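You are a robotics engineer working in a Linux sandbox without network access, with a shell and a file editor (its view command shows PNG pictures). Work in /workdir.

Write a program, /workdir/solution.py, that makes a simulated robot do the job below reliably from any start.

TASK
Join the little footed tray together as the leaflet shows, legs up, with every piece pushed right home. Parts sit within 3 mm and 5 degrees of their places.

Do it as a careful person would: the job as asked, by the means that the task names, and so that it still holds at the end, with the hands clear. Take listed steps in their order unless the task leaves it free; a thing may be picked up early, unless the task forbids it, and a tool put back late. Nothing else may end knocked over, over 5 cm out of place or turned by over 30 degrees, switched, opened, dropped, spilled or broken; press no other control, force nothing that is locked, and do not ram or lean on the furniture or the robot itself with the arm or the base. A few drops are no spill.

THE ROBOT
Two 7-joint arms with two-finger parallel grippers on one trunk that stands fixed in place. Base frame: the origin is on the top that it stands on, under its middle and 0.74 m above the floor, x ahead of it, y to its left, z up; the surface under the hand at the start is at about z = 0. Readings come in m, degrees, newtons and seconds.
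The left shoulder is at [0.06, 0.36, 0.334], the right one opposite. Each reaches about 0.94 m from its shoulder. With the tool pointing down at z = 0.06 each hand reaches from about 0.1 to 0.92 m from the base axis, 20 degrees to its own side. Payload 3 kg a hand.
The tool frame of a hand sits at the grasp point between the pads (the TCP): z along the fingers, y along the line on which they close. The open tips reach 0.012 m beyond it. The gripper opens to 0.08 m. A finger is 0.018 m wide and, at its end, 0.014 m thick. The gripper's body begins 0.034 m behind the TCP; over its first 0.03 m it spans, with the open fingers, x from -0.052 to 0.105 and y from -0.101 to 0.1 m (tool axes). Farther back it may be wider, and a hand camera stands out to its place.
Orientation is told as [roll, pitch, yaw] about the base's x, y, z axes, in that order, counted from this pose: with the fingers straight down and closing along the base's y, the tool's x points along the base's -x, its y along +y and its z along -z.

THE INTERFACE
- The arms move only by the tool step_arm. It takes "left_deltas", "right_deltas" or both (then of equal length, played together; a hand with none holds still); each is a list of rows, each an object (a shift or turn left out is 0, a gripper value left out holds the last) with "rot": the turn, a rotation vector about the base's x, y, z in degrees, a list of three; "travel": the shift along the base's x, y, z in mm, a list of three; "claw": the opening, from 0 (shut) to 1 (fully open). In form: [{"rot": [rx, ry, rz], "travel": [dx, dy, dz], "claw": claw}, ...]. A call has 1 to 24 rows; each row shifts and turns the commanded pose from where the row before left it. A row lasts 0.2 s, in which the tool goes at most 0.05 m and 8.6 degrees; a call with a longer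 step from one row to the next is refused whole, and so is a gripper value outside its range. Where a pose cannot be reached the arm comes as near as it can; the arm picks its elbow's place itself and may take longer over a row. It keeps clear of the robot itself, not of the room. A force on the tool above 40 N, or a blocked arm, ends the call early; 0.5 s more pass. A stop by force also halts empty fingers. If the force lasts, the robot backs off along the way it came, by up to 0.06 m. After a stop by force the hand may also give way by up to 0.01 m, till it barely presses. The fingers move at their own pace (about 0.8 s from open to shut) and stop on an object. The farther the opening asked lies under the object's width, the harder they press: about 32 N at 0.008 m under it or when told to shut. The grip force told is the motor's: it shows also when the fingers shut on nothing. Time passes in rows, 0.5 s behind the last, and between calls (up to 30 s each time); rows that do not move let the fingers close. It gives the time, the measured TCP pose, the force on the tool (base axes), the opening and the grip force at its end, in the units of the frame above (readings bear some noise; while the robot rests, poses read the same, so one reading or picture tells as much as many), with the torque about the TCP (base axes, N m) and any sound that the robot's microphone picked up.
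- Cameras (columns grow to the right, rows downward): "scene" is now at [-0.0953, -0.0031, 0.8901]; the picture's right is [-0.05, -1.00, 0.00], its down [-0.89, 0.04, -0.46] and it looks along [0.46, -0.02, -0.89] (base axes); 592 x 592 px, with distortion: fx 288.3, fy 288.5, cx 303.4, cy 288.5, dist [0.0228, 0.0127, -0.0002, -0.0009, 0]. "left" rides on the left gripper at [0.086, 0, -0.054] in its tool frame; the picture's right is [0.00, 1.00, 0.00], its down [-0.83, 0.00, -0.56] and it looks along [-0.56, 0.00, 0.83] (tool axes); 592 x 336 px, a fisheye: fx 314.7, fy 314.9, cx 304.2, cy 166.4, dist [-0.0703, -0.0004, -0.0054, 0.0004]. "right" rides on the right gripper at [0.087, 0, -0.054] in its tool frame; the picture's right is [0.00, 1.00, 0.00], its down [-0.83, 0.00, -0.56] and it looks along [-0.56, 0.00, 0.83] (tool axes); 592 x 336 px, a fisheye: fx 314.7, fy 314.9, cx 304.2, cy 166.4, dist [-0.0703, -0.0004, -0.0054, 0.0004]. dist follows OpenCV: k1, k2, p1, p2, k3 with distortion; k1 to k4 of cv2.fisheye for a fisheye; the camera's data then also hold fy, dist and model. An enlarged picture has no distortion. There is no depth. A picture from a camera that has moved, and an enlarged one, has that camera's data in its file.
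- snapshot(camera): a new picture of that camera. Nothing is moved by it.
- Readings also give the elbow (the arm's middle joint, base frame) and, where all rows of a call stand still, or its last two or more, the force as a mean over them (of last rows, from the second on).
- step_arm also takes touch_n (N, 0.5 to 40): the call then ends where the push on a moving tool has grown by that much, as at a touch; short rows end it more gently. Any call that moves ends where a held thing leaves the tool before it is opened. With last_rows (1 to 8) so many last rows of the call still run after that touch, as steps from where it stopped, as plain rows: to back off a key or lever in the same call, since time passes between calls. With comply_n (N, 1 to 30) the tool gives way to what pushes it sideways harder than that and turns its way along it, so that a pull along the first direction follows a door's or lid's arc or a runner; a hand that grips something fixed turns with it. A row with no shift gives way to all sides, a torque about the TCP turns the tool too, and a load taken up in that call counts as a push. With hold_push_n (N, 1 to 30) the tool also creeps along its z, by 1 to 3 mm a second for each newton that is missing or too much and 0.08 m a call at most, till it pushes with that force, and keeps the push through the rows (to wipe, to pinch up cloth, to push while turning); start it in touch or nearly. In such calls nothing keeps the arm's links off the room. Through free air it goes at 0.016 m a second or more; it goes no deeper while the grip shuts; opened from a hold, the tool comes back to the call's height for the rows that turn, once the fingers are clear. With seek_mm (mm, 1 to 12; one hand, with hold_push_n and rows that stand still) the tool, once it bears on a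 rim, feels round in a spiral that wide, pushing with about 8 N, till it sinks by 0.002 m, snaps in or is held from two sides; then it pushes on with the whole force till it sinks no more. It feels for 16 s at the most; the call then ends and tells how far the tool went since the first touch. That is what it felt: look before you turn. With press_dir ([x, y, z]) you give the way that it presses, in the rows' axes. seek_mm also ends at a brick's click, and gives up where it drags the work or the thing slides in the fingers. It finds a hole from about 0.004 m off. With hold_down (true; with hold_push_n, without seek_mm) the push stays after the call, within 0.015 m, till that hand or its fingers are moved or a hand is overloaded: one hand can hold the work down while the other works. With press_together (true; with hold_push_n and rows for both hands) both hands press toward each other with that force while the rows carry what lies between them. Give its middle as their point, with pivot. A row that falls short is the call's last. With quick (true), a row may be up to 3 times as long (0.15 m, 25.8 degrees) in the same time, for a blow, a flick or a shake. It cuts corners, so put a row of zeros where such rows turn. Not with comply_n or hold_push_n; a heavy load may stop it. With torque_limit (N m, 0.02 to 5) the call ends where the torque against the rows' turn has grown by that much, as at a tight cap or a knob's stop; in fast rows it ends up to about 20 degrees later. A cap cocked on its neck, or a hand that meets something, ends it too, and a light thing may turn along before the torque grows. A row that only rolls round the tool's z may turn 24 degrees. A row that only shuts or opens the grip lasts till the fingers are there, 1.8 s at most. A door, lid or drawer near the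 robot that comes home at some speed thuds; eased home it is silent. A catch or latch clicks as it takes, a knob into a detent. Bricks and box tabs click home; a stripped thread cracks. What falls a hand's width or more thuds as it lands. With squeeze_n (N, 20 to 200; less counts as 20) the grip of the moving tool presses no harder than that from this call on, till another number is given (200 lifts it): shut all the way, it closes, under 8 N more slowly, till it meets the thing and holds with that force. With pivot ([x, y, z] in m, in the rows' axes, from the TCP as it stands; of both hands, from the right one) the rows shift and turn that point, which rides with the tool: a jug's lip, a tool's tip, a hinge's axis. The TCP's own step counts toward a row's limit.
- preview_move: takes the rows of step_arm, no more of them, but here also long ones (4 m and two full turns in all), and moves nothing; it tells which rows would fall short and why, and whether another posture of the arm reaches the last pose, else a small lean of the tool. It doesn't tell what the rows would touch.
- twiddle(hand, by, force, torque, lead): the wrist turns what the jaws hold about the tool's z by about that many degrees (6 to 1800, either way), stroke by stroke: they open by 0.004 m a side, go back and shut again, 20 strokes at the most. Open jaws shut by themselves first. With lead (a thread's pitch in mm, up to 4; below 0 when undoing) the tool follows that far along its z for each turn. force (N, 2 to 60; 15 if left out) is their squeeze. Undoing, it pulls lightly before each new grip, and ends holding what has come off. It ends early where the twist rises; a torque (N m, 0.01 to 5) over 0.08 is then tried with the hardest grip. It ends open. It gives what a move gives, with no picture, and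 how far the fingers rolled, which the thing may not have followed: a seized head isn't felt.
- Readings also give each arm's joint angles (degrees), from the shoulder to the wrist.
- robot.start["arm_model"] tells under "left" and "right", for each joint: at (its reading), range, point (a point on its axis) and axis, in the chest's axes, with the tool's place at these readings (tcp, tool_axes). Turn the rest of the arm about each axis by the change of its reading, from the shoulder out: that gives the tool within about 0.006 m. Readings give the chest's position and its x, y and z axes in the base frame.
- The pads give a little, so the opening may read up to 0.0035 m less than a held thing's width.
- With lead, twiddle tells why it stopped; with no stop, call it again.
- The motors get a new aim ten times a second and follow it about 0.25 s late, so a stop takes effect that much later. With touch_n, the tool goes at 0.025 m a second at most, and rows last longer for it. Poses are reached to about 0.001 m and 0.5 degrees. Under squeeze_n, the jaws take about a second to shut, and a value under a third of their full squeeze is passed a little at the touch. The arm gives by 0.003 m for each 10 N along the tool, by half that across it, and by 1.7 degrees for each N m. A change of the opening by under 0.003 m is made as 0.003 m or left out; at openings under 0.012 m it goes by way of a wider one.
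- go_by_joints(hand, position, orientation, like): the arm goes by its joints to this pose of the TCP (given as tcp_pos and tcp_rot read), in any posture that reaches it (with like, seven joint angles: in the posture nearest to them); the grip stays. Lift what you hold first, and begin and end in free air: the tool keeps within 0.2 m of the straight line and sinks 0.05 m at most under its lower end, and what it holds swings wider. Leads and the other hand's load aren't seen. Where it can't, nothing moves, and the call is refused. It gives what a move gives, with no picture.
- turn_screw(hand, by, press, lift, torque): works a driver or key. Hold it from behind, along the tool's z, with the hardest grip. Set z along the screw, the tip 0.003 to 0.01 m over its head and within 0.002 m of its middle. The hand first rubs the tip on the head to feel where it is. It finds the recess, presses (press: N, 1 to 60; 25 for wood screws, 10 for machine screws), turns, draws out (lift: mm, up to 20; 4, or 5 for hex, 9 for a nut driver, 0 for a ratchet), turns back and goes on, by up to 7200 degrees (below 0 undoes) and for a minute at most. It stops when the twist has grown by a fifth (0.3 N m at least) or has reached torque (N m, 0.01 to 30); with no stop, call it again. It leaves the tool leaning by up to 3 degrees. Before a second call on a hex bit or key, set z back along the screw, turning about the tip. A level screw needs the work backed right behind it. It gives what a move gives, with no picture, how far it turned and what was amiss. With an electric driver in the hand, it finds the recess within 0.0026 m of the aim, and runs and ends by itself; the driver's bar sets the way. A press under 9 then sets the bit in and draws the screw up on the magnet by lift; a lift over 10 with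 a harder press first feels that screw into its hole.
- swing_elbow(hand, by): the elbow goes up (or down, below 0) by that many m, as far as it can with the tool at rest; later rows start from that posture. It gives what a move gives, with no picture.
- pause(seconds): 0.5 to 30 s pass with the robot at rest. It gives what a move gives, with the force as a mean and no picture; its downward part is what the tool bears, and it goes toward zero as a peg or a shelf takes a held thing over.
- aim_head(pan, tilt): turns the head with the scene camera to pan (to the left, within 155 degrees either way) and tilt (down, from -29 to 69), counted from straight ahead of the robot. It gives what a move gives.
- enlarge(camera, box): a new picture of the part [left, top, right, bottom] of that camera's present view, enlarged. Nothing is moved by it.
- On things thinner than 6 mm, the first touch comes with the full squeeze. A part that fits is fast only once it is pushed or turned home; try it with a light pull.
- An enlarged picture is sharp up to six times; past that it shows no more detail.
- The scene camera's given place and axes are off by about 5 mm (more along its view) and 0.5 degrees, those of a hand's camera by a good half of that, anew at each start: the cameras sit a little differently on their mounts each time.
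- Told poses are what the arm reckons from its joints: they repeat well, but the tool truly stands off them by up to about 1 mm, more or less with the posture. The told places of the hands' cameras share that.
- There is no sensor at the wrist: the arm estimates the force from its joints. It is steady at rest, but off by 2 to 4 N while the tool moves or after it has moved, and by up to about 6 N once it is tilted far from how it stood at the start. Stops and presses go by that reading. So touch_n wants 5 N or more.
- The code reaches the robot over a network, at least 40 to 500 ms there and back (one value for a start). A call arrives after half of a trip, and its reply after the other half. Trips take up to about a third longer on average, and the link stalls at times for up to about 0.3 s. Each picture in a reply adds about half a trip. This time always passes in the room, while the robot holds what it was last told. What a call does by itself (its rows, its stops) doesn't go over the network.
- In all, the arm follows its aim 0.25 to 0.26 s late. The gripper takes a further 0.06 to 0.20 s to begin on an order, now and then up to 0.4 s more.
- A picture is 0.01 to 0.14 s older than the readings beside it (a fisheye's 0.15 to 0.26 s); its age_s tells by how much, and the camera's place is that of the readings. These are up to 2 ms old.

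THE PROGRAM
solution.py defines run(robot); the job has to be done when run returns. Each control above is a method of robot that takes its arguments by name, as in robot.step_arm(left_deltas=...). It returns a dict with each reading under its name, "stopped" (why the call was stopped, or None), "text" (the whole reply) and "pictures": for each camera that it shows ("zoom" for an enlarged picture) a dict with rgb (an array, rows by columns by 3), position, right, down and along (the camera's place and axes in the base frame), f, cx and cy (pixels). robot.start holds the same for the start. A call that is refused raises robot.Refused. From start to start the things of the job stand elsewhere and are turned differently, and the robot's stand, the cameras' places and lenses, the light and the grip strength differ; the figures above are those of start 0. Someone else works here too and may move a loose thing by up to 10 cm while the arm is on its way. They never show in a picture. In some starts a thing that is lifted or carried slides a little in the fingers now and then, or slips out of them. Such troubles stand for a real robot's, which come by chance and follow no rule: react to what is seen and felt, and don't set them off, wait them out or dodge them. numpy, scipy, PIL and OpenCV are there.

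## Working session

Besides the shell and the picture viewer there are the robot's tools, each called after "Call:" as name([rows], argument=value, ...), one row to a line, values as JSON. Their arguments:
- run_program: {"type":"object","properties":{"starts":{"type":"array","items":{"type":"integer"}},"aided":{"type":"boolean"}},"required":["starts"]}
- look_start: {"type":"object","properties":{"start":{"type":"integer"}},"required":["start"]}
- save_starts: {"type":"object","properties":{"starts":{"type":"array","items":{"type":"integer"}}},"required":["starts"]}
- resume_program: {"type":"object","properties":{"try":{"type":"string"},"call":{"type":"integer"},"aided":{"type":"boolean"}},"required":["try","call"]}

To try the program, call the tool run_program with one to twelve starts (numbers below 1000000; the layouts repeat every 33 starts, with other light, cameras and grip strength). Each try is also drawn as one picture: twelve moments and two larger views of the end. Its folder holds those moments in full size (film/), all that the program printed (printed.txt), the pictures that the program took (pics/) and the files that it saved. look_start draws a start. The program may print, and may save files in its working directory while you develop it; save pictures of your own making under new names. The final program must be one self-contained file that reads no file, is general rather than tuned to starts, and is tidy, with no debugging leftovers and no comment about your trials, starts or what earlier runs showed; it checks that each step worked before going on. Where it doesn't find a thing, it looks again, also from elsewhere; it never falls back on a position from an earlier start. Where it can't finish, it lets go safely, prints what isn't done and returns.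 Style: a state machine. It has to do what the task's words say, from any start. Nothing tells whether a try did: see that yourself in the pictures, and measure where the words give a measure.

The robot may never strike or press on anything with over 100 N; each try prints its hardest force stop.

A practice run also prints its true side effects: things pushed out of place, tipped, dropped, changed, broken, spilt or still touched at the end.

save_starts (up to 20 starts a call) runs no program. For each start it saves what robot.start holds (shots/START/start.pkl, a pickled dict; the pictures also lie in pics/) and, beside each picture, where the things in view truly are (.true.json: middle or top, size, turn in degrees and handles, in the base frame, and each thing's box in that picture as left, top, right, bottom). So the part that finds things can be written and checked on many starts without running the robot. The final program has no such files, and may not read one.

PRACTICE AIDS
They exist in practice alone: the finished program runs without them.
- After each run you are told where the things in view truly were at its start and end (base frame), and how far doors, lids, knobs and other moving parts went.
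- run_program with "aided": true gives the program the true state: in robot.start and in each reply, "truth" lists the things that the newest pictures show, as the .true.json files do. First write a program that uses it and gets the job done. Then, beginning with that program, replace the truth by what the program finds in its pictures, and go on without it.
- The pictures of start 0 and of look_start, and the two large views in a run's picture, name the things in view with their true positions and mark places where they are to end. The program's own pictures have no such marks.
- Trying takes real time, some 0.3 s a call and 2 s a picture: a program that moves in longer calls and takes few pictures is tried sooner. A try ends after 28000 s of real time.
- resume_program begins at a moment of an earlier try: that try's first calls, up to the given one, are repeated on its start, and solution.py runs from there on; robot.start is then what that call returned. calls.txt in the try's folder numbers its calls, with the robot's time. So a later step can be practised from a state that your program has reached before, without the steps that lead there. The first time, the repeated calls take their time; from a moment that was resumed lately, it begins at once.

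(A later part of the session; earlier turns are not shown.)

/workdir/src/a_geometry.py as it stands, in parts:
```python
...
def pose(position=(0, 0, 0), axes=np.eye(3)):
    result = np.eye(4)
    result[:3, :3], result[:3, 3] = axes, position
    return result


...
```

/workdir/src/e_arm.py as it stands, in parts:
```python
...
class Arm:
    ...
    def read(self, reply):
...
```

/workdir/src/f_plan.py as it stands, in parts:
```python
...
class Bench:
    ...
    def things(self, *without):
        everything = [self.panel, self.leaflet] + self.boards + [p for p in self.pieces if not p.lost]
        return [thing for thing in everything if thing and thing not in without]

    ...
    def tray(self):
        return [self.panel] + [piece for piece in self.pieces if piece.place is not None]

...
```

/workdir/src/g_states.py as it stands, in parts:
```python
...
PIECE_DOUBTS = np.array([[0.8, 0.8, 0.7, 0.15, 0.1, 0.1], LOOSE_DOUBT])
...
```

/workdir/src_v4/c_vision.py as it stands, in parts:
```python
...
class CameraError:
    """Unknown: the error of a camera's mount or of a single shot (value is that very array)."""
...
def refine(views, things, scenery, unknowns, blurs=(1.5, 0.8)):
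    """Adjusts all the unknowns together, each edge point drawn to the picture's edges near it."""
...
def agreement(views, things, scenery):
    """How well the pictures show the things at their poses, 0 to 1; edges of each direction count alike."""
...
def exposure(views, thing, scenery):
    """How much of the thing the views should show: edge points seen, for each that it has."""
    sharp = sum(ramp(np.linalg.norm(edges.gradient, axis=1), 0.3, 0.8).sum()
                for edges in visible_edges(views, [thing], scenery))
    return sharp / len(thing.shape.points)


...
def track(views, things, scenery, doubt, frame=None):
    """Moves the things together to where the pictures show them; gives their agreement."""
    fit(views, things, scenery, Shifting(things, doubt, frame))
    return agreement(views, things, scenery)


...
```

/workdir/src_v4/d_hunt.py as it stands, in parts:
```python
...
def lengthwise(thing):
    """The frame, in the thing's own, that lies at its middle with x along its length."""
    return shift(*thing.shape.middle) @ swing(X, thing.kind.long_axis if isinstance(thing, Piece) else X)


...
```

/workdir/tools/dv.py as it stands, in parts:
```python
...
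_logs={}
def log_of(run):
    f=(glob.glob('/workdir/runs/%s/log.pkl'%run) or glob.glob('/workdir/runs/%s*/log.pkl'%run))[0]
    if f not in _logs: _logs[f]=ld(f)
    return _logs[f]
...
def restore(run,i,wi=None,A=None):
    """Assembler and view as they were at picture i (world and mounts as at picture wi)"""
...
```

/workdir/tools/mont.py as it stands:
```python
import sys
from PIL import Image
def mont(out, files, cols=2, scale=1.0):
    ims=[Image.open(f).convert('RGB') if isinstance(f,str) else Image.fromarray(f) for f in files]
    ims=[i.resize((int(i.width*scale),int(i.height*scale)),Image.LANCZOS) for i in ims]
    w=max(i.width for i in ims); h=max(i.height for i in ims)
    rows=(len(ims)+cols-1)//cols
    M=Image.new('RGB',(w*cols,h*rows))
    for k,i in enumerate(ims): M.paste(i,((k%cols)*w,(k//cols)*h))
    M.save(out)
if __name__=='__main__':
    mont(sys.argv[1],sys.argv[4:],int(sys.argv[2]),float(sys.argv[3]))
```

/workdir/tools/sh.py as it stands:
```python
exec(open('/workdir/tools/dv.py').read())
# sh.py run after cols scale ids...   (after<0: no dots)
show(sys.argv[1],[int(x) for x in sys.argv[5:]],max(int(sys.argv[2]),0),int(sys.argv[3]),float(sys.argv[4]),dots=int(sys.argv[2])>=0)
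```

```bash
cd /workdir && cat > t22.py <<'EOF'
exec(open('/workdir/tools/dv.py').read())
rows=[]
for run in sorted(glob.glob('runs/02[24]_*'))[int(sys.argv[1])::2]:
    run=run[5:]; _logs.clear(); L=log_of(run); P=L['pics']
    for i in range(len(P)-1):
        if P[i]['state']=='release' and P[i]['camera']!='scene' and P[i+1]['camera']=='scene':
            A,v=restore(run,i,i+1); _,s=restore(run,i+1,A=A); b=A.bench
            refine([s],b.tray(),b.things(),[CameraError(s.shot_error,(1.5,1.5,1.5,.02,.02,.1))],(2.5,1.5,.8))
            for p in b.tray()[1:]:
                e=exposure([v,s],p,b.things())
                q0=agreement([v,s],[p],b.things())
                w=p.pose; q=track([v,s],[p],b.things(),PIECE_DOUBTS[0],p.pose@lengthwise(p)); p.pose=w
                rows.append((run,i,p.name,p.place,e,q0,q))
pickle.dump(rows,open('/tmp/rows%s.pkl'%sys.argv[1],'wb'))
EOF
(python t22.py 0 & python t22.py 1; wait); cat > t23.py <<'EOF'
import pickle,numpy as np
R=sum([pickle.load(open('/tmp/rows%d.pkl'%k,'rb')) for k in (0,1)],[])
bad=lambda r:r[0]=='024_start18' and r[1]>=47
G=np.array([r[4:] for r in R if not bad(r)])
for lo,hi in ((0,.15),(.15,.3),(.3,.45),(.45,.6),(.6,.8),(.8,9)):
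    k=(G[:,0]>=lo)&(G[:,0]<hi); print(lo,k.sum(),np.percentile(G[k,1],[0,1,5,50]).round(2),np.percentile(G[k,2],[0,1,5,50]).round(2))
for r in R:
    if bad(r) and r[3]==0 and r[2] in('leg','long apron') or not bad(r) and r[4]>.3 and r[6]<.42: print(r[:4],np.round(r[4:],2))
EOF
python t23.py
```

```text
0 171 [0.   0.   0.   0.47] [0.   0.   0.   0.52]
0.15 125 [0.01 0.08 0.51 0.67] [0.01 0.2  0.53 0.71]
0.3 136 [0.2  0.51 0.61 0.74] [0.29 0.56 0.65 0.76]
0.45 231 [0.37 0.54 0.58 0.72] [0.37 0.56 0.61 0.74]
0.6 274 [0.56 0.57 0.61 0.73] [0.57 0.61 0.64 0.76]
0.8 494 [0.14 0.54 0.62 0.74] [0.18 0.54 0.64 0.76]
('024_start19', 47, 'leg', 0) [0.4  0.2  0.29]
('024_start19', 52, 'leg', 0) [0.9  0.14 0.18]
('022_start23', 58, 'short apron', 1) [0.57 0.37 0.37]
('024_start18', 47, 'long apron', 0) [1.1  0.13 0.17]
('024_start18', 47, 'leg', 0) [0.96 0.11 0.11]
('024_start18', 52, 'long apron', 0) [0.89 0.22 0.18]
('024_start18', 52, 'leg', 0) [0.55 0.11 0.11]
('024_start18', 57, 'long apron', 0) [0.89 0.13 0.19]
('024_start18', 57, 'leg', 0) [0.57 0.11 0.1 ]
('024_start18', 62, 'long apron', 0) [0. 0. 0.]
('024_start18', 62, 'leg', 0) [0.49 0.19 0.22]
('024_start18', 103, 'long apron', 0) [0.3  0.29 0.32]
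('024_start18', 103, 'leg', 0) [0.39 0.1  0.12]
```

```bash
cd /workdir && grep -n -E "^\[approach|Setback|hunt|Joined|heard|pic (4[2-9]|5[0-9])" runs/024_start19/log.txt | sed -n 12,60p | cut -c1-150; python tools/sh.py 024_start19 0 3 0.8 42 47 48 52 53 57
```

```text
209:Joined a short apron.
212:[approach] t=259 cpu=20 left short apron cost 0.00 open 28 place 1
251:Joined a short apron.
253:[approach] t=307 cpu=21 left leg cost 0.00 open 36 place 0
292:Joined a leg.
294:[approach] t=356 cpu=22 right leg cost 0.00 open 36 place 3
326:   pic 42 right
329:   pic 43 scene
333:Joined a leg.
335:[approach] t=406 cpu=23 left leg cost 0.00 open 36 place 2
336:   pic 44 left
346:   pic 45 left
349:   pic 46 scene
367:   pic 47 left
370:   pic 48 scene
374:Joined a leg.
376:[approach] t=454 cpu=24 right leg cost 0.00 open 36 place 1
377:   pic 49 right
387:   pic 50 right
390:   pic 51 scene
408:   pic 52 right
411:   pic 53 scene
415:Joined a leg.
418:[approach] t=508 cpu=25 left stretcher cost 0.00 open 46 place 0
419:   pic 54 left
429:   pic 55 left
432:   pic 56 scene
451:   pic 57 left
454:   pic 58 scene
459:   pic 59 left
526:Joined a stretcher.
528:[approach] t=646 cpu=28 right stretcher cost 0.00 open 46 place 1
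567:Joined a stretcher.
569:[approach] t=694 cpu=29 right foot runner cost 0.00 open 41 place 0
608:Joined a foot runner.
611:[approach] t=751 cpu=30 left foot runner cost 0.43 open 41 place 1
650:Joined a foot runner.
```

View /workdir/view/a.png

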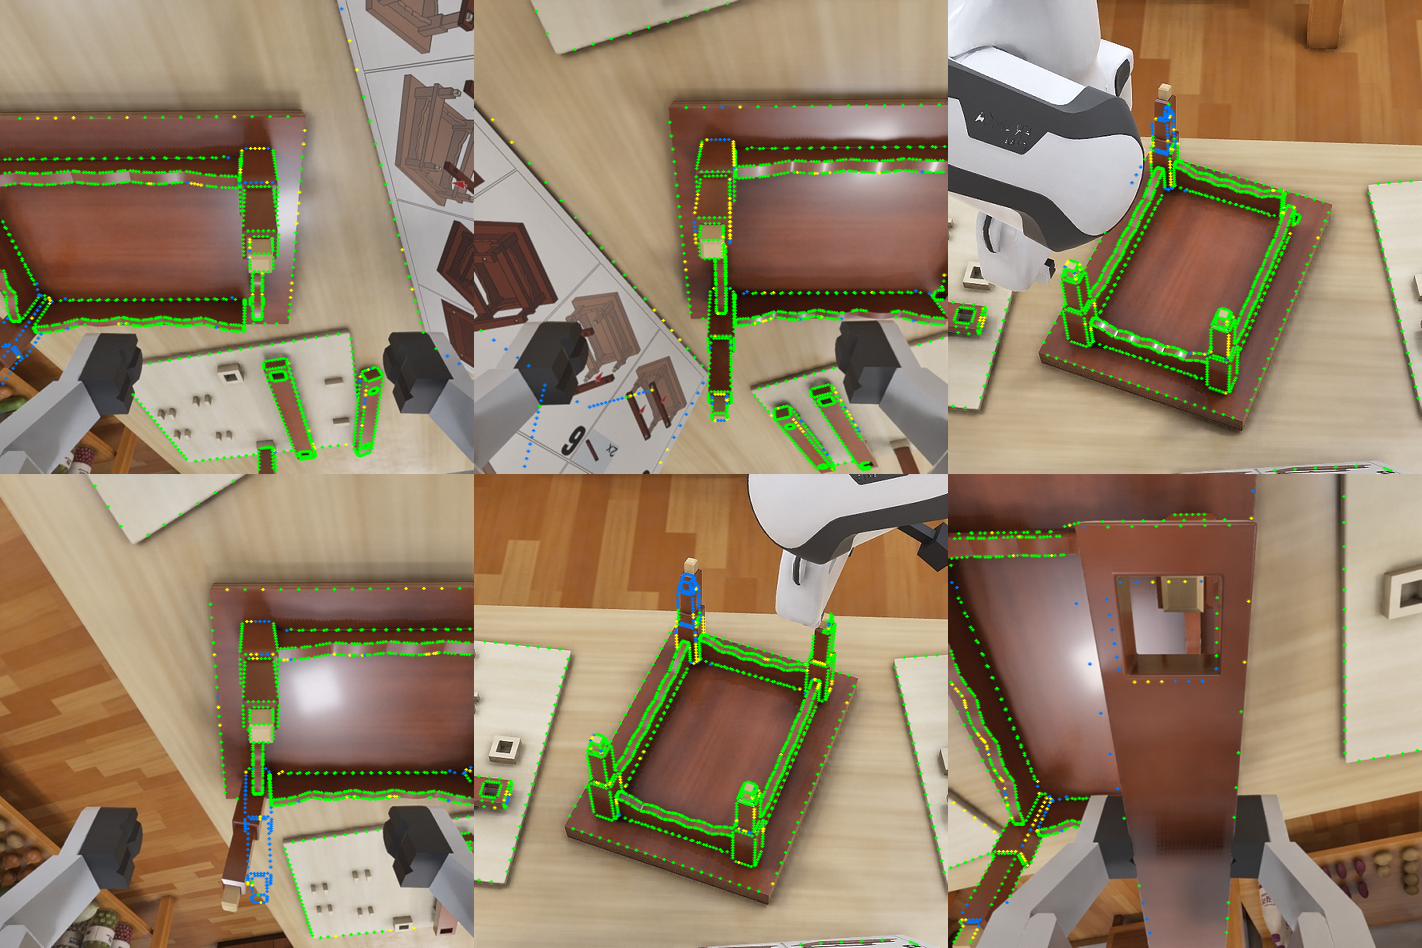

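```bash
cd /workdir && sed -n '265,292p;426,527p' runs/024_start19/log.txt | grep -v -E "sd 5.0" | cut -c1-150; python tools/sh.py 024_start19 0 3 0.8 37 38 40 41 43 46
```

```text
   track panel 5 q 0.70 [ 0.  -0.1 -0.2  0.   0.1  0. ] sd 0.8
   pic 36 scene
   track leg 1 q 0.70 [-0.6  0.   0.2 -0.  -0.  -0. ] sd 0.5
[insert] t=327 cpu=22 
    l [671.4  74.8 154.9] [  -0.2    0.4 -108.7] F[-0.6 -0.9 -0.4] gap 15.9 j[-2 38 32] 
      off [3.28, 1.81, 48.33, 0.3, -0.06, 0.01] view -109
    l [671.4  74.7 125.9] [  -0.2    0.4 -108.7] F[ 1.  -0.3  0.1] gap 15.9 j[-1 41 30] 
      off [3.28, 1.71, 19.33, 0.3, -0.06, 0.01] view -109
    l [668.   73.3 117.2] [  -0.2    0.4 -108.7] F[-0.7 -0.5  0.1] gap 15.9 j[ 0 41 30] 
      off [-0.12, 0.31, 10.63, 0.3, -0.06, 0.01] view -109
    l [668.   73.3 117.3] [  -0.2    0.4 -108.7] F[-0.7 -0.6  0.1] gap 15.9 j[ 0 41 30] 
      off [-0.12, 0.31, 10.73, 0.3, -0.06, 0.01] view -109
    l [668.1  73.2 106.6] [  -0.2    0.3 -108.7] F[-1.9 -0.1  5.5] gap 15.9 j[ 0 42 29] 
      off [-0.07, 0.06, 0.03, 0.2, -0.02, 0.01] view -109
   height left 0.0
[press] t=337 cpu=22 
[release] t=339 cpu=22 
    l [668.6  72.6 140.3] [  -0.3    0.4 -108.7] F[ 0.7 -0.6 -2.1] gap 30.0 j[-1 39 31] 
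   pic 37 left
   track panel 6 q 0.73 [-0.  -0.  -0.5  0.   0.2  0. ] sd 0.8
   pic 38 scene
   track leg 1 q 0.69 [-0.2 -0.   0.1 -0.   0.  -0. ] sd 0.8
   track leg 1 q 0.69 [-0.2  0.1  0.1 -0.4  0.1 -0.1] sd 3.0
   misfit leg xy 0.1 z -0.2..-0.2
Joined a leg.
    l [499.  396.7  42. ] [ -0.    0.1 -95.5] F[ 0.6  0.7 -1.9] gap 26.1 j[-22  20  14] 
[carry] t=527 cpu=25 
[line_up] t=532 cpu=25 
   pic 55 left
   track panel 9 q 0.63 [-0.  -0.3 -0.5 -0.   0.1  0.2] sd 0.8
   pic 56 scene
   track stretcher 1 q 0.69 [-0.2 -0.4  0.1 -0.  -0.  -0.1] sd 0.5
[insert] t=533 cpu=26 
    l [532.1 119.8 158.6] [ -0.3   0.5 -19.2] F[ 1.1  0.2 -0.2] gap 26.1 j[-4 14 31] 
      off [-0.47, 0.1, 78.48, -0.13, -0.06, -0.26] view -20
    l [532.1 119.7 149.8] [ -0.3   0.5 -19.2] F[ 0.6 -0.3  0.3] gap 26.1 j[-4 16 30] 
      off [-0.47, -0.0, 69.68, -0.13, -0.06, -0.26] view -20
    l [532.  119.8 140.7] [ -0.3   0.5 -19.2] F[ 0.5 -0.3  1.7] gap 26.1 j[-4 17 30] 
      off [-0.57, 0.1, 60.58, -0.13, -0.06, -0.26] view -20
    l [533.1 119.7 140.9] [ -0.3   0.4 -19.2] F[0.7 0.  0.3] gap 26.1 j[-6 17 32] 
      off [0.54, -0.0, 60.85, -0.17, -0.16, -0.26] view -20
    l [533.2 119.1 116.9] [  0.   -0.4 -19.2] F[-0.1 -1.7  1.5] gap 26.1 j[-4 20 29] stopped in row 11 (left hand): the force on the tool changed by a
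      off [0.71, -0.6, 37.42, -0.14, -1.01, -0.26] view -19
   height left 37.4
[withdraw] t=543 cpu=26 
    l [532.4 119.5 143.8] [ -0.1   0.8 -19.1] F[ 1.2  0.3 -1.9] gap 26.1 j[-5 17 32] 
[carry] t=545 cpu=26 
[line_up] t=548 cpu=26 
   pic 57 left
   track panel 9 q 0.62 [ 0.  -0.2 -0.7 -0.   0.   0.1] sd 0.8
   pic 58 scene
   track stretcher 1 q 0.51 [ 0.3  0.7  1.6  0.  -0.1  0.1] sd 0.5
[carry] t=549 cpu=26 
[hand_over] t=549 cpu=26 
   pic 59 left
   pic 60 right
   track stretcher 1 q 0.81 [-0.2  0.3  0.2 -3.   1.8  0.3] sd 1.5
   track stretcher 1 q 0.81 [-0.2  0.3  0.1 -3.2  1.8  0.3] sd 6.0
    r [559.6 -92.3 249.8] [ -9.9 -82.1 102.9] F[-0.8 -1.3  0.1] gap 46.5 j[-5 18 14] 
    l [560.1 -53.6 217.6] [  5.5 -80.1 -95.3] F[ 2.  -3.3 -1.8] gap 39.9 j[-42  84  80] 
    straighten left [-59.3, -23.3, 1.1, 129.7, 0.4, 73.8, -0.4] None
[carry] t=595 cpu=26 
[line_up] t=604 cpu=27 
   pic 61 right
   track panel 9 q 0.65 [-0.1  0.   0.3 -0.   0.1 -0.3] sd 0.8
   pic 62 scene
   track stretcher 1 q 0.75 [-1.   0.2 -0.1  0.   0.1  0. ] sd 0.5
[insert] t=605 cpu=27 
    r [573.  105.9 156.4] [  0.3  14.1 161.7] F[-1.6  0.9 -0.7] gap 27.0 j[38 34  8] 
      off [-0.98, 0.25, 76.21, -0.08, 0.02, 0.13] view 162
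    r [572.9 105.9 149. ] [  0.3  14.2 161.7] F[-0.1  0.4  0. ] gap 27.0 j[38 35  7] 
      off [-1.09, 0.25, 68.8, -0.11, -0.07, 0.13] view 162
    r [572.8 105.7 140.1] [  0.3  14.2 161.7] F[-0.8  1.3  1.3] gap 27.0 j[38 36  7] 
      off [-1.19, 0.05, 59.9, -0.11, -0.07, 0.13] view 162
    r [572.7 105.6 140. ] [  0.3  14.2 161.7] F[-0.9  1.3  1.2] gap 27.0 j[38 36  7] 
      off [-1.29, -0.05, 59.8, -0.11, -0.07, 0.13] view 162
    r [572.7 107.  126.9] [  0.2  14.7 161.7] F[ 0.1 -0.3  1. ] gap 27.0 j[38 37  7] stopped in row 8 (right hand): the force on the tool changed by a
      off [-1.34, 1.36, 46.67, -0.18, -0.58, 0.16] view 162
   height left 46.7
[withdraw] t=614 cpu=27 
    r [572.7 105.9 144.7] [  0.2  14.  161.3] F[-1.2 -0.5 -4.1] gap 27.0 j[38 36  8] 
[carry] t=616 cpu=27 
[line_up] t=618 cpu=27 
   pic 63 right
   track panel 9 q 0.65 [-0.   0.   0.2 -0.   0.1 -0.1] sd 0.8
   pic 64 scene
   track stretcher 1 q 0.29 [ 0.2  0.1 -0.1 -0.  -0.   0. ] sd 0.5
[carry] t=620 cpu=27 
[line_up] t=623 cpu=27 
   pic 65 right
   track panel 9 q 0.66 [-0.  -0.3  0.2 -0.   0.1 -0. ] sd 0.8
   pic 66 scene
   track stretcher 1 q 0.86 [-0.2 -0.   0.2  0.   0.  -0. ] sd 0.5
[insert] t=624 cpu=28 
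    r [574.9 104.5 156.3] [  0.2   8.  161.3] F[-0.8  0.4 -3.4] gap 27.0 j[33 36 12] 
      off [0.97, -0.89, 76.41, 0.13, 0.16, 0.09] view 162
    r [574.8 104.4 148.3] [  0.1   8.  161.3] F[-2.  -0.1 -0.6] gap 27.0 j[33 36 11] 
      off [0.87, -1.0, 68.41, 0.23, 0.13, 0.11] view 161
    r [574.9 104.2 139.9] [  0.2   8.  161.3] F[-0.5 -1.3 -0.6] gap 27.0 j[34 37 11] 
      off [0.97, -1.19, 60.01, 0.13, 0.16, 0.09] view 162
    r [575.  105.4 139.6] [  0.2   7.9 161.3] F[-0.6 -1.9 -0.6] gap 27.0 j[34 37 11] 
      off [1.09, 0.0, 59.71, 0.16, 0.25, 0.09] view 162
    r [575.1 106.3  80.5] [  0.2   8.2 161.3] F[-2.3 -2.   5. ] gap 27.0 j[34 43 10] 
      off [1.15, 0.92, 0.59, 0.07, -0.03, 0.09] view 162
   height left 0.6
[press] t=636 cpu=28 
[release] t=638 cpu=28 
    r [569.5 107.5 113.4] [  0.2   8.1 161.3] F[-1.1  0.5 -2.7] gap 41.1 j[34 40 11] 
   pic 67 right
   track panel 10 q 0.71 [ 0.2  0.6  0.2 -0.2  0.2  0.2] sd 0.8
   pic 68 scene
   track stretcher 1 q 0.79 [ 0.3 -0.4 -0.2 -0.   0.   0.1] sd 0.8
   track stretcher 1 q 0.80 [ 0.4 -0.4 -1.2  0.2  0.7  0.1] sd 3.0
   misfit stretcher xy 0.7 z 0.1..0.3
Joined a stretcher.
[choose] t=646 cpu=28 
```

View /workdir/view/a.png

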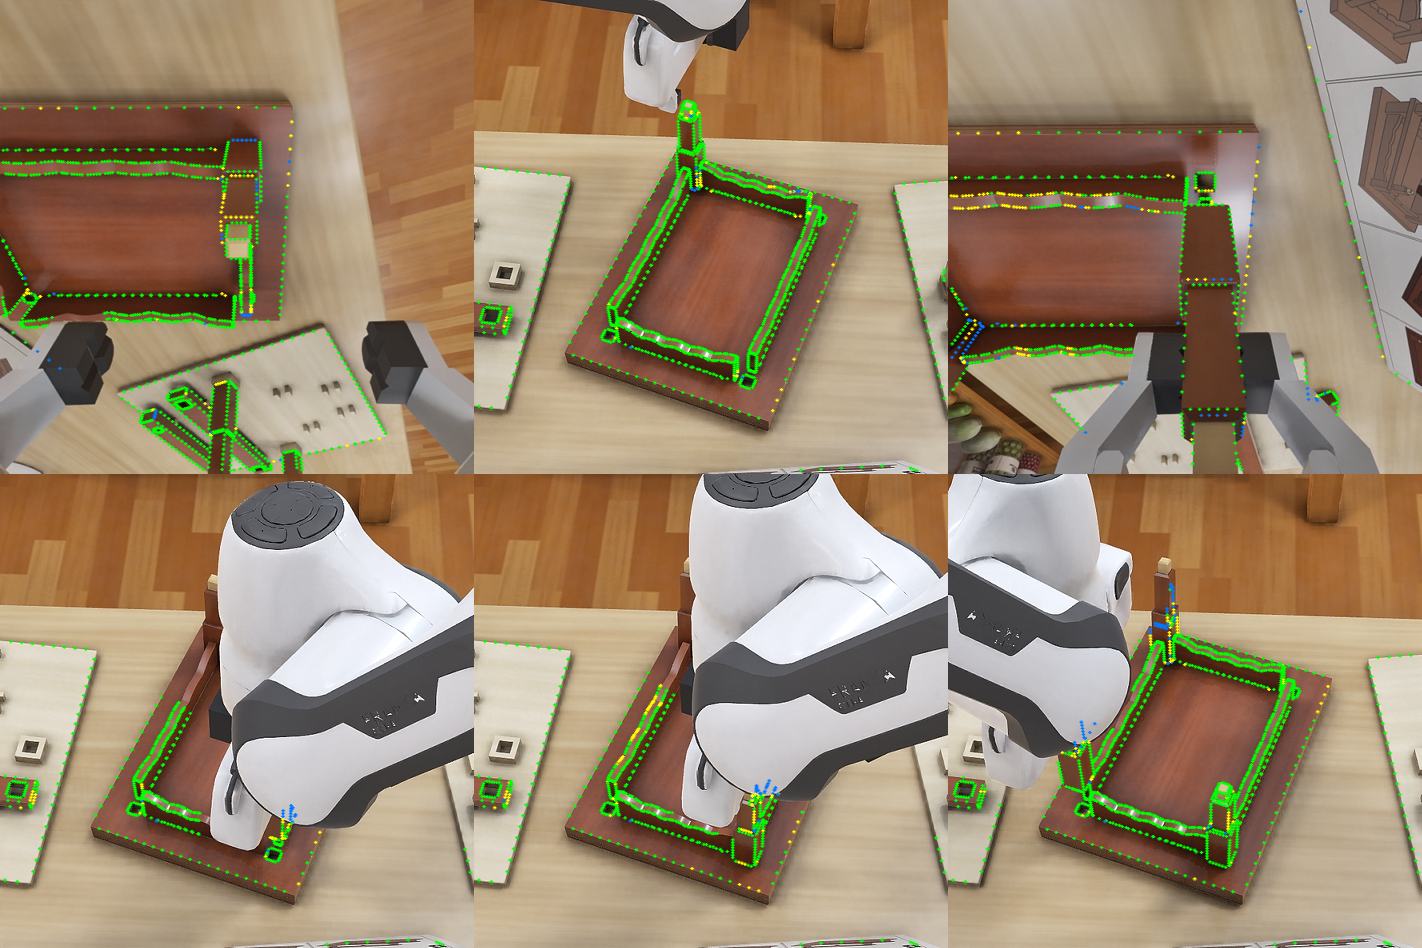

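```bash
cd /workdir && grep -n -B8 -A32 "Setback" runs/024_start25/log.txt | grep -v -E "sd 5.0|sd 3.0|misfit" | cut -c1-150; grep -n "hunt foot" runs/024_start25/log.txt; grep -l "not where it was" runs/*/log.txt; grep -h -o "heard: [a-z ,]*" runs/*/log.txt | sort | uniq -c
```

```text
562-Joined a foot runner.
563-[choose] t=564 cpu=28 
564-    straighten left [-59.2, -23.5, 0.9, 130.0, 0.4, 73.3, -0.6] None
565-[approach] t=571 cpu=28 right foot runner cost 0.00 open 41 place 1
566-   pic 71 right
567-   track foot runner 1 q 0.09 [ 0.9 -0.6 -0.2 -0.   0.  -0.1] sd 0.8
569:Setback: the foot runner is not where it was.
570-[recover] t=577 cpu=28 
571-    r [ 465.6 -349.2  204.4] [ 0.1  0.  91.6] F[ 1.3 -0.2 -1.9] gap 80.0 j[-13 -12  15] 
572-[search] t=580 cpu=28 
573-   pic 72 right
574-   pic 73 right
575-   pic 74 right
576-   track short apron 1 q 0.77 [-0.2 -0.7 -0.9 -0.   0.   0. ] sd 0.8
579-   track stretcher 1 q 0.82 [ 0.6 -0.5 -0.6  0.  -0.   0. ] sd 0.8
582-   track foot runner 1 q 0.82 [-0.3  0.  -0.1 -0.  -0.   0. ] sd 0.8
584-[choose] t=595 cpu=28 
585-[approach] t=600 cpu=29 right foot runner cost 0.17 open 34 place 1
586-   pic 75 right
587-   track foot runner 1 q 0.78 [-0.2  0.4 -0.  -0.  -0.  -0. ] sd 0.8
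589-[grasp] t=606 cpu=29 
590-    r [ 467.6 -350.8  154.7] [ 0.   0.3 99.9] F[ 0.1 -0.9 -0.3] gap 34.8 j[-16  -4  18] 
591-    r [ 466.7 -350.9   20.6] [ 0.   0.3 99.9] F[-0.6 -1.9 -0.5] gap 34.8 j[-11  22   8] 
592-    r [ 467.  -350.9   20.5] [ 0.   0.3 99.9] F[-0.5 -1.8 -0.8] gap 22.0 j[-11  22   8] 
593-    r [ 466.8 -350.7   40.8] [ 0.   0.3 99.9] F[ 0.1 -0.9 -1. ] gap 22.0 j[-14  18  11] 
594-[carry] t=616 cpu=29 
595-[line_up] t=621 cpu=29 
596-   pic 76 right
597-   track panel 12 q 0.83 [ 0.2 -0.2  0.3 -0.   0.1  0.1] sd 0.8
599-   pic 77 scene
600-   track foot runner 1 q 0.62 [ 0.2 -0.  -0.5 -0.   0.   0. ] sd 0.5
35:   hunt foot runner q 0.83 [436.3 353.4  23.2] [ 0.5 -0.  86.4] 2.5s
56:   hunt foot runner q 0.87 [ 465.5 -345.1   20.5] [-0.1 -5.6 91.5] 2.4s
runs/014_start0/log.txt
runs/016_start4/log.txt
runs/019_start1/log.txt
runs/019_start3/log.txt
runs/022_start8/log.txt
runs/024_start18/log.txt
runs/024_start25/log.txt
runs/024_start26/log.txt
      1 heard: thud
      4 heard: thud 
```

```bash
cd /workdir && cat build.sh && wc -l src/*.py && cat src/a_geometry.py src/b_kinds.py
```

```text
#!/bin/bash
# build.sh [dev|final] [extra.py]
cd /workdir
if [ "$1" = final ]; then cat src/[a-y]_*.py > solution.py; else cat src/[a-y]_*.py src/z_dev.py $2 > solution.py; fi
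python -c "import solution" && wc -l solution.py
   284 src/a_geometry.py
    98 src/b_kinds.py
   290 src/c_vision.py
   140 src/d_hunt.py
   249 src/e_arm.py
   374 src/f_plan.py
   482 src/g_states.py
    84 src/z_dev.py
  2001 total
"""Joins the little footed tray, legs up, in the order of its leaflet.

Lengths are in millimetres, angles in degrees and poses are 4x4 matrices in the base frame.
Every thing has a block model whose edges are fitted to the pictures; the same models keep the
hands clear. A state machine (class Assembler) takes the pieces one by one from look to check.
"""
import itertools
from collections import Counter, namedtuple
from contextlib import suppress
from functools import lru_cache

import cv2
import numpy as np
from numpy.linalg import inv as inverse
from scipy import ndimage
from scipy.optimize import linear_sum_assignment
from scipy.spatial import Delaunay
from scipy.spatial.transform import Rotation

# ---------------------------------------------------------------------------------------------
# Geometry
# ---------------------------------------------------------------------------------------------

X, Y, Z = np.eye(3)


def unit(vectors):
    return vectors / np.maximum(np.linalg.norm(vectors, axis=-1, keepdims=True), 1e-9)


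def pose(position=(0, 0, 0), axes=np.eye(3)):
    result = np.eye(4)
    result[:3, :3], result[:3, 3] = axes, position
    return result


def shift(x=0.0, y=0.0, z=0.0):
    return pose((x, y, z))


def motion(twist):
    """The pose for a shift (first three numbers) and a rotation vector (last three)."""
    return pose(twist[:3], Rotation.from_rotvec(twist[3:], degrees=True).as_matrix())


def turn(axis, angle):
    return motion(np.r_[0, 0, 0, np.asarray(axis) * angle])


def transform(frame, points):
    return points @ frame[:3, :3].T + frame[:3, 3]


def difference(start, end):
    """Shift and rotation vector, in base axes, that lead from one pose to the other."""
    rotation = Rotation.from_matrix(end[:3, :3] @ start[:3, :3].T)
    return np.r_[end[:3, 3] - start[:3, 3], rotation.as_rotvec(degrees=True)]


def displaced(frame, twist):
    """The pose after a shift and a rotation about its own origin, both in base axes."""
    return pose(frame[:3, 3] + twist[:3], motion(twist)[:3, :3] @ frame[:3, :3])


def apart(first, second):
    """Distance and angle between two poses."""
    return np.linalg.norm(difference(first, second).reshape(2, 3), axis=1)


def angle_between(first, second):
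    return np.degrees(np.arccos(np.clip(unit(first) @ unit(second), -1, 1)))


def swing(start, end):
    """The shortest rotation that takes one direction to the other."""
    return turn(unit(np.cross(start, end)), angle_between(start, end))


def heading(vector):
    return np.degrees(np.arctan2(vector[1], vector[0]))


def wrapped(angle, middle=0.0):
    return (angle - middle + 180) % 360 - 180 + middle


def levelled(frame):
    """The pose that stands flat on the table below the given one."""
    return shift(*frame[:2, 3]) @ turn(Z, heading(frame[:3, 0]))


def ramp(value, low, high):
    return np.clip((value - low) / (high - low), 0, 1)


# ---------------------------------------------------------------------------------------------
# Block models
# ---------------------------------------------------------------------------------------------

PLAIN, VAGUE, RED = 0.0, 0.5, 1.0  # how red a surface looks; the pieces are lacquered red


def block(length, width, bottom, top, x=0.0, y=0.0, tone=RED):
    return [x - length / 2, y - width / 2, bottom, x + length / 2, y + width / 2, top, tone]


def loop(corners):
    return list(zip(corners, corners[1:] + corners[:1]))


def rim(box, z):
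    x0, y0, _, x1, y1 = box[:5]
    return loop([(x0, y0, z), (x1, y0, z), (x1, y1, z), (x0, y1, z)])


def wireframe(box):
    bottom, top = rim(box, box[2]), rim(box, box[5])
    return bottom + top + [(low[0], high[0]) for low, high in zip(bottom, top)]


class Shape:
    """Axis-parallel blocks, and points along the lines that show as edges in a picture."""

    def __init__(self, blocks, lines=(), slack=1.0):
        self.blocks = np.array(blocks, float)
        self.low, self.high, self.tones = self.blocks[:, :3], self.blocks[:, 3:6], self.blocks[:, 6]
        self.bounds = self.low.min(0), self.high.max(0)
        self.middle = np.mean(self.bounds, 0)
        self.corners = np.array(list(itertools.product(*np.transpose(self.bounds))))
        self.lines = np.array(lines, float).reshape(-1, 2, 3)
        self.slack = slack  # how deep a line may lie within the blocks
        points, tangents = [], []
        for start, end in self.lines:
            count = int(np.clip(np.sqrt(np.linalg.norm(end - start)) * 1.5, 2, 22))
            points += [start + (end - start) * (k + 1) / (count + 1) for k in range(count)]
            tangents += [unit(end - start)] * count
        self.points, self.tangents = np.reshape(points, (-1, 3)), np.reshape(tangents, (-1, 3))


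class Thing:
    def __init__(self, name, shape, where):
        self.name, self.shape, self.pose = name, shape, where

    @property
    def middle(self):
        return transform(self.pose, self.shape.middle)


def move_together(things, where):
    """Puts the first thing at a pose; the others keep their places on it."""
    change = where @ inverse(things[0].pose)
    for thing in things:
        thing.pose = change @ thing.pose


def merged(things):
    """One shape, in the first thing's frame, for things that stand square to each other."""
    blocks, lines = [], []
    for thing in things:
        shape, where = thing.shape, inverse(things[0].pose) @ thing.pose
        ends = transform(where, shape.low), transform(where, shape.high)
        blocks.append(np.c_[np.minimum(*ends), np.maximum(*ends), shape.tones])
        lines.append(transform(where, shape.lines))
    return Shape(np.concatenate(blocks), np.concatenate(lines), slack=2.0)


def entry_depths(origin, rays, low, high):
    """Where each ray enters each block; infinite where it misses."""
    steps = 1 / np.where(np.abs(rays) < 1e-9, 1e-9, rays)
    near, far = 0.0, np.inf
    for axis in range(3):
        first = steps[:, axis, None] * (low[:, axis] - origin[axis])
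        second = steps[:, axis, None] * (high[:, axis] - origin[axis])
        near = np.maximum(near, np.minimum(first, second))
        far = np.minimum(far, np.maximum(first, second))
    return np.where(near < far, near, np.inf)


def cast(origin, rays, things):
    """Depth and tone of what each ray meets first."""
    depth, tone = np.full(len(rays), np.inf), np.full(len(rays), PLAIN)
    for thing in things:
        shape = thing.shape
        start, local = transform(inverse(thing.pose), origin), rays @ thing.pose[:3, :3]
        outer = entry_depths(start, local, shape.bounds[0][None], shape.bounds[1][None])[:, 0]
        index = np.flatnonzero(outer < depth)
        depths = entry_depths(start, local[index], shape.low, shape.high)
        nearer = depths.min(1) < depth[index]
        depth[index[nearer]] = depths.min(1)[nearer]
        tone[index[nearer]] = shape.tones[depths.argmin(1)[nearer]]
    return depth, tone


def clearance(shape, poses, things):
    """The least room between a shape, at any of the poses, and the things (separating axes)."""
    least = 100.0
    for thing in things:
        local = inverse(thing.pose) @ np.reshape(poses, (-1, 4, 4))
        corners = shape.corners @ local[:, :3, :3].transpose(0, 2, 1) + local[:, None, :3, 3]
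        low, high = thing.shape.bounds
        local = local[np.maximum(corners.min(1) - high, low - corners.max(1)).max(1) < least]
        if not len(local):
            continue
        own = local[:, :3, :3].transpose(0, 2, 1)
        fixed = np.broadcast_to(np.eye(3), own.shape)
        crossed = unit(np.cross(own[:, :, None], fixed[:, None])).reshape(-1, 9, 3)
        axes = np.concatenate([own, fixed, crossed], 1).transpose(0, 2, 1)
        middles = (shape.low + shape.high) / 2 @ own + local[:, None, :3, 3]
        radii = (shape.high - shape.low) / 2 @ np.abs(own @ axes)
        other_middles = (thing.shape.low + thing.shape.high) / 2 @ axes
        other_radii = (thing.shape.high - thing.shape.low) / 2 @ np.abs(axes)
        gaps = np.abs((middles @ axes)[:, :, None] - other_middles[:, None])
        gaps -= radii[:, :, None] + other_radii[:, None]
        usable = np.linalg.norm(axes, axis=1)[:, None, None] > 0.5
        least = min(least, np.where(usable, gaps, -np.inf).max(3).min())
    return least


# ---------------------------------------------------------------------------------------------
# The tray, its boards and its leaflet. A shape's origin is the middle of its underside.
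# ---------------------------------------------------------------------------------------------

APRON_PROFILE = ((0, .12, .2, .31, .4, .49, .6, .75, .85, 1),
                 (33.3, 31.4, 29.2, 32.1, 33.4, 32.7, 30.6, 36.2, 38.5, 39.9))


def panel_shape():
    plate = block(269.7, 203.6, 0, 20)
    holes = [block(12.5, 12.5, 19, 20.05, x, y, VAGUE) for x in (-103, 103) for y in (-70, 70)]
    holes += [block(159.6, 8, 19, 20.05, 0, y, VAGUE) for y in (-70, 70)]
    holes += [block(8, 93.8, 19, 20.05, x, 0, VAGUE) for x in (-103, 103)]
    return Shape([plate] + holes, [line for box in [plate] + holes for line in rim(box, 20)])


def apron_shape(length):
    half = [(share * length / 2, height) for share, height in zip(*APRON_PROFILE)]
    top = [(-x, height) for x, height in half[:0:-1]] + half
    tongue = block(length - 24, 8, 0, 8, tone=PLAIN)
    blocks = [block(x1 - x0, 8, 8, (z0 + z1) / 2, (x0 + x1) / 2)
              for (x0, z0), (x1, z1) in zip(top, top[1:])]
    lines = rim(tongue, 0)
    for y in (-4, 4):
        lines += loop([(-length / 2, y, 8.8)] + [(x, y, z) for x, z in top] + [(length / 2, y, 8.8)])
        lines += [((x, y, 0), (x, y, 8)) for x in (tongue[0], tongue[3])]
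    for x in (-length / 2, length / 2):
        for z in (8.8, half[-1][1]):
            lines += [((x, -4, z), (x, 0, z)), ((x, 0, z), (x, 4, z))] * 2
    return Shape(blocks + [tongue], lines, slack=3.0)


def leg_shape():
    blocks = [block(12, 12, 0, 8, tone=PLAIN), block(21.2, 21.2, 8.6, 62.5), block(16, 16, 62.5, 106.8),
              block(10, 10, 106.8, 119.6, tone=PLAIN)]
    return Shape(blocks, [line for box in blocks for line in wireframe(box)])


def bar_shape(length, width, height, hole, spacing):
    bar = block(length, width, 0, height)
    holes = [block(hole, hole, -0.05, height + 0.05, x, 0, VAGUE) for x in (-spacing, spacing)]
    rims = [line for box in holes for z in (0, height) for line in rim(box, z)]
    return Shape([bar] + holes, wireframe(bar) + rims)


def board_shape():
    plate = block(269.7, 284.2, 0, 7.6, tone=PLAIN)
    rests = [(8, 22, 16, 50, 116), (10, 37, 16, 71, 55), (26, 26, 18, 100, -2)]
    rests += [(12, 6.5, 17, x, y + cheek) for x, y in ((50, -55), (30, -112)) for cheek in (-7.75, 7.75)]
    blocks = [block(length, width, 8, top, side * x, y, PLAIN)
              for length, width, top, x, y in rests for side in (-1, 1)]
    return Shape([plate] + blocks, rim(plate, 7.6))


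def leaflet_shape():
    plate = block(420, 193, 0, 4, tone=VAGUE)
    steps = np.linspace((-96.5, 2), (55, 263), 33)
    sheet = [[-210, y0 + 1, z0, 210, y1 + 3, z1, VAGUE] for (y0, z0), (y1, z1) in zip(steps, steps[1:])]
    edges = loop([(-210, -96.5, 2), (210, -96.5, 2), (210, 55, 263), (-210, 55, 263)])
    edges += [((-210, 96.5, 4), (210, 96.5, 4))] + [((x, -20, 4), (x, 96.5, 4)) for x in (-210, 210)]
    edges += [((x, 90, 4), (x, 50, 130)) for x in (-126, 126)]
    return Shape([plate] + sheet, edges, slack=400.0)


PANEL, BOARD, LEAFLET = panel_shape(), board_shape(), leaflet_shape()
TRAY_SPACE = Shape([block(262, 196, 20, 140)])

# A hold: the axis that the fingers close along, the point between them, the width there, and a
# cost. Long pieces are best held off their middle, so that the hand's camera sees their near end.
Hold = namedtuple('Hold', 'axis point width cost')


class Kind:
    """One sort of piece: its shape, its places on the panel and how it may be held."""

    def __init__(self, name, shape, places, symmetries, holds, entry, shelf=(), long_axis=X):
        self.name, self.shape, self.places, self.symmetries = name, shape, places, symmetries
        self.holds = holds
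        self.entry = entry  # how far above its place it first meets the joint
        self.bite = 0.62 * entry  # from this height down, the joint guides it
        self.shelf = shelf  # where such pieces are laid out on a board
        self.long_axis = long_axis


def row_of_holds(axis, height, width, offsets):
    return [Hold(axis, np.array([side * x, 0, height]), width, 0.15 * rank + (x > 60))
            for rank, x in enumerate(offsets) for side in (-1, 1)]


def apron_holds(length, offsets):
    return row_of_holds(Y, 24.0, 8, offsets) + row_of_holds(Z, 16.5, 33, [0.2 * length])


def bar_holds(width, height, offsets):
    return row_of_holds(Y, height / 2, width, offsets) + row_of_holds(Z, height / 2, height, offsets)


HALF_TURNS = [np.eye(4), turn(Z, 180)]
QUARTER_TURNS = [turn(Z, angle) for angle in (0, 90, 180, 270)]
CROSSWISE = turn(Z, 90)


def either_way_up(height):
    return HALF_TURNS + [spin @ shift(z=height) @ turn(X, 180) for spin in HALF_TURNS]


LONG_APRON = Kind('long apron', apron_shape(182.7), [shift(0, y, 12) for y in (-70, 70)], HALF_TURNS,
                  apron_holds(183, (14, 36, 72)), 8, [shift(0, -55, 8)])
SHORT_APRON = Kind('short apron', apron_shape(116.7), [shift(x, 0, 12) @ CROSSWISE for x in (-103, 103)],
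                   HALF_TURNS, apron_holds(117, (2, 24, 36)), 8, [shift(0, -112, 8)])
LEG = Kind('leg', leg_shape(), [shift(x, y, 12) for x in (-103, 103) for y in (-70, 70)], QUARTER_TURNS,
           [Hold(axis, np.array([0, 0, z]), width, cost) for axis in (X, Y)
            for z, width, cost in ((95.0, 16, 0), (80.0, 16, 0.3), (40.0, 22, 0.5))],
           8, [shift(x, -2, 10) for x in (-100, 100)], long_axis=Z)
STRETCHER = Kind('stretcher', bar_shape(237.6, 26.7, 10.5, 17, 103), [shift(0, y, 75.6) for y in (-70, 70)],
                 either_way_up(10.5), bar_holds(26.7, 10.5, (40, 50, 60, 2, 85, 107)), 57, [shift(0, 55, 16.4)])
RUNNER = Kind('foot runner', bar_shape(189.6, 21.9, 13.8, 10.6, 70),
              [shift(x, 0, 120.3) @ CROSSWISE for x in (-103, 103)],
              either_way_up(13.8), bar_holds(21.9, 13.8, (4, 18, 32, 46, 82)), 13)
LEAFLET_ORDER = (LONG_APRON, SHORT_APRON, LEG, STRETCHER, RUNNER)
RUNNER_REST = shift(0, 116, 16)  # a runner may have rolled off it
LOADED_BOARD = merged([Thing('board', BOARD, np.eye(4))]
                      + [Thing(kind.name, kind.shape, where) for kind in LEAFLET_ORDER for where in kind.shelf])


class Piece(Thing):
    def __init__(self, kind, where, lost=False):
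        super().__init__(kind.name, kind.shape, where)
        self.kind, self.lost = kind, lost
        self.place = None  # its number among the kind's places, once it is joined
        self.failures = 0


# ---------------------------------------------------------------------------------------------
# The robot's own body
# ---------------------------------------------------------------------------------------------

FULL_OPENING = 80.0
FINGER_TIP = 12.0
TOOL_DOWN = pose(axes=np.diag([-1.0, 1.0, -1.0]))
HAND_CAMERA = np.array([86.0, 0.0, -54.0])
HAND_CAMERA_AXIS = np.array([-0.563, 0.0, 0.827])

PALM = Shape([block(46, 202, -105, -34, tone=VAGUE), block(64, 64, -110, -88, tone=VAGUE),
              block(90, 90, -200, -106, tone=VAGUE), block(66, 160, -146, -106, 55, tone=VAGUE),
              block(36, 28, -81, -43, 93, tone=VAGUE), block(62, 16, -98, -63, 53, tone=VAGUE),
              block(32, 36, -79, -40, -38, tone=VAGUE)])
WRIST_CENTRE = np.array([88.0, 0.0, -207.0])
WRIST = Shape([block(200, 160, -290, -145, 55, tone=VAGUE), block(55, 130, -330, -190, 177, tone=VAGUE),
               block(55, 130, -380, -240, 232, tone=VAGUE)])  # its x points to the shoulder


@lru_cache(maxsize=None)
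def fingers_shape(gap):
    return Shape([block(18, thickness, top, bottom, 0, side * (gap + thickness) / 2, PLAIN)
                  for thickness, top, bottom in ((14, -12, FINGER_TIP), (21, -22, -12), (27, -34, -22))
                  for side in (-1, 1)])


TABLE = Thing('table', Shape([block(4000, 4000, -100, 0, tone=PLAIN)]), np.eye(4))
ARM_BASES = [(60, -360), (60, 360)]
TRUNK = Thing('trunk', Shape([block(130, 130, 0, 420, tone=VAGUE)]
                             + [block(230, 190, 0, 140, x - 40, y, VAGUE) for x, y in ARM_BASES]
                             + [block(150, 150, 140, 420, x, y, VAGUE) for x, y in ARM_BASES]), np.eye(4))
```

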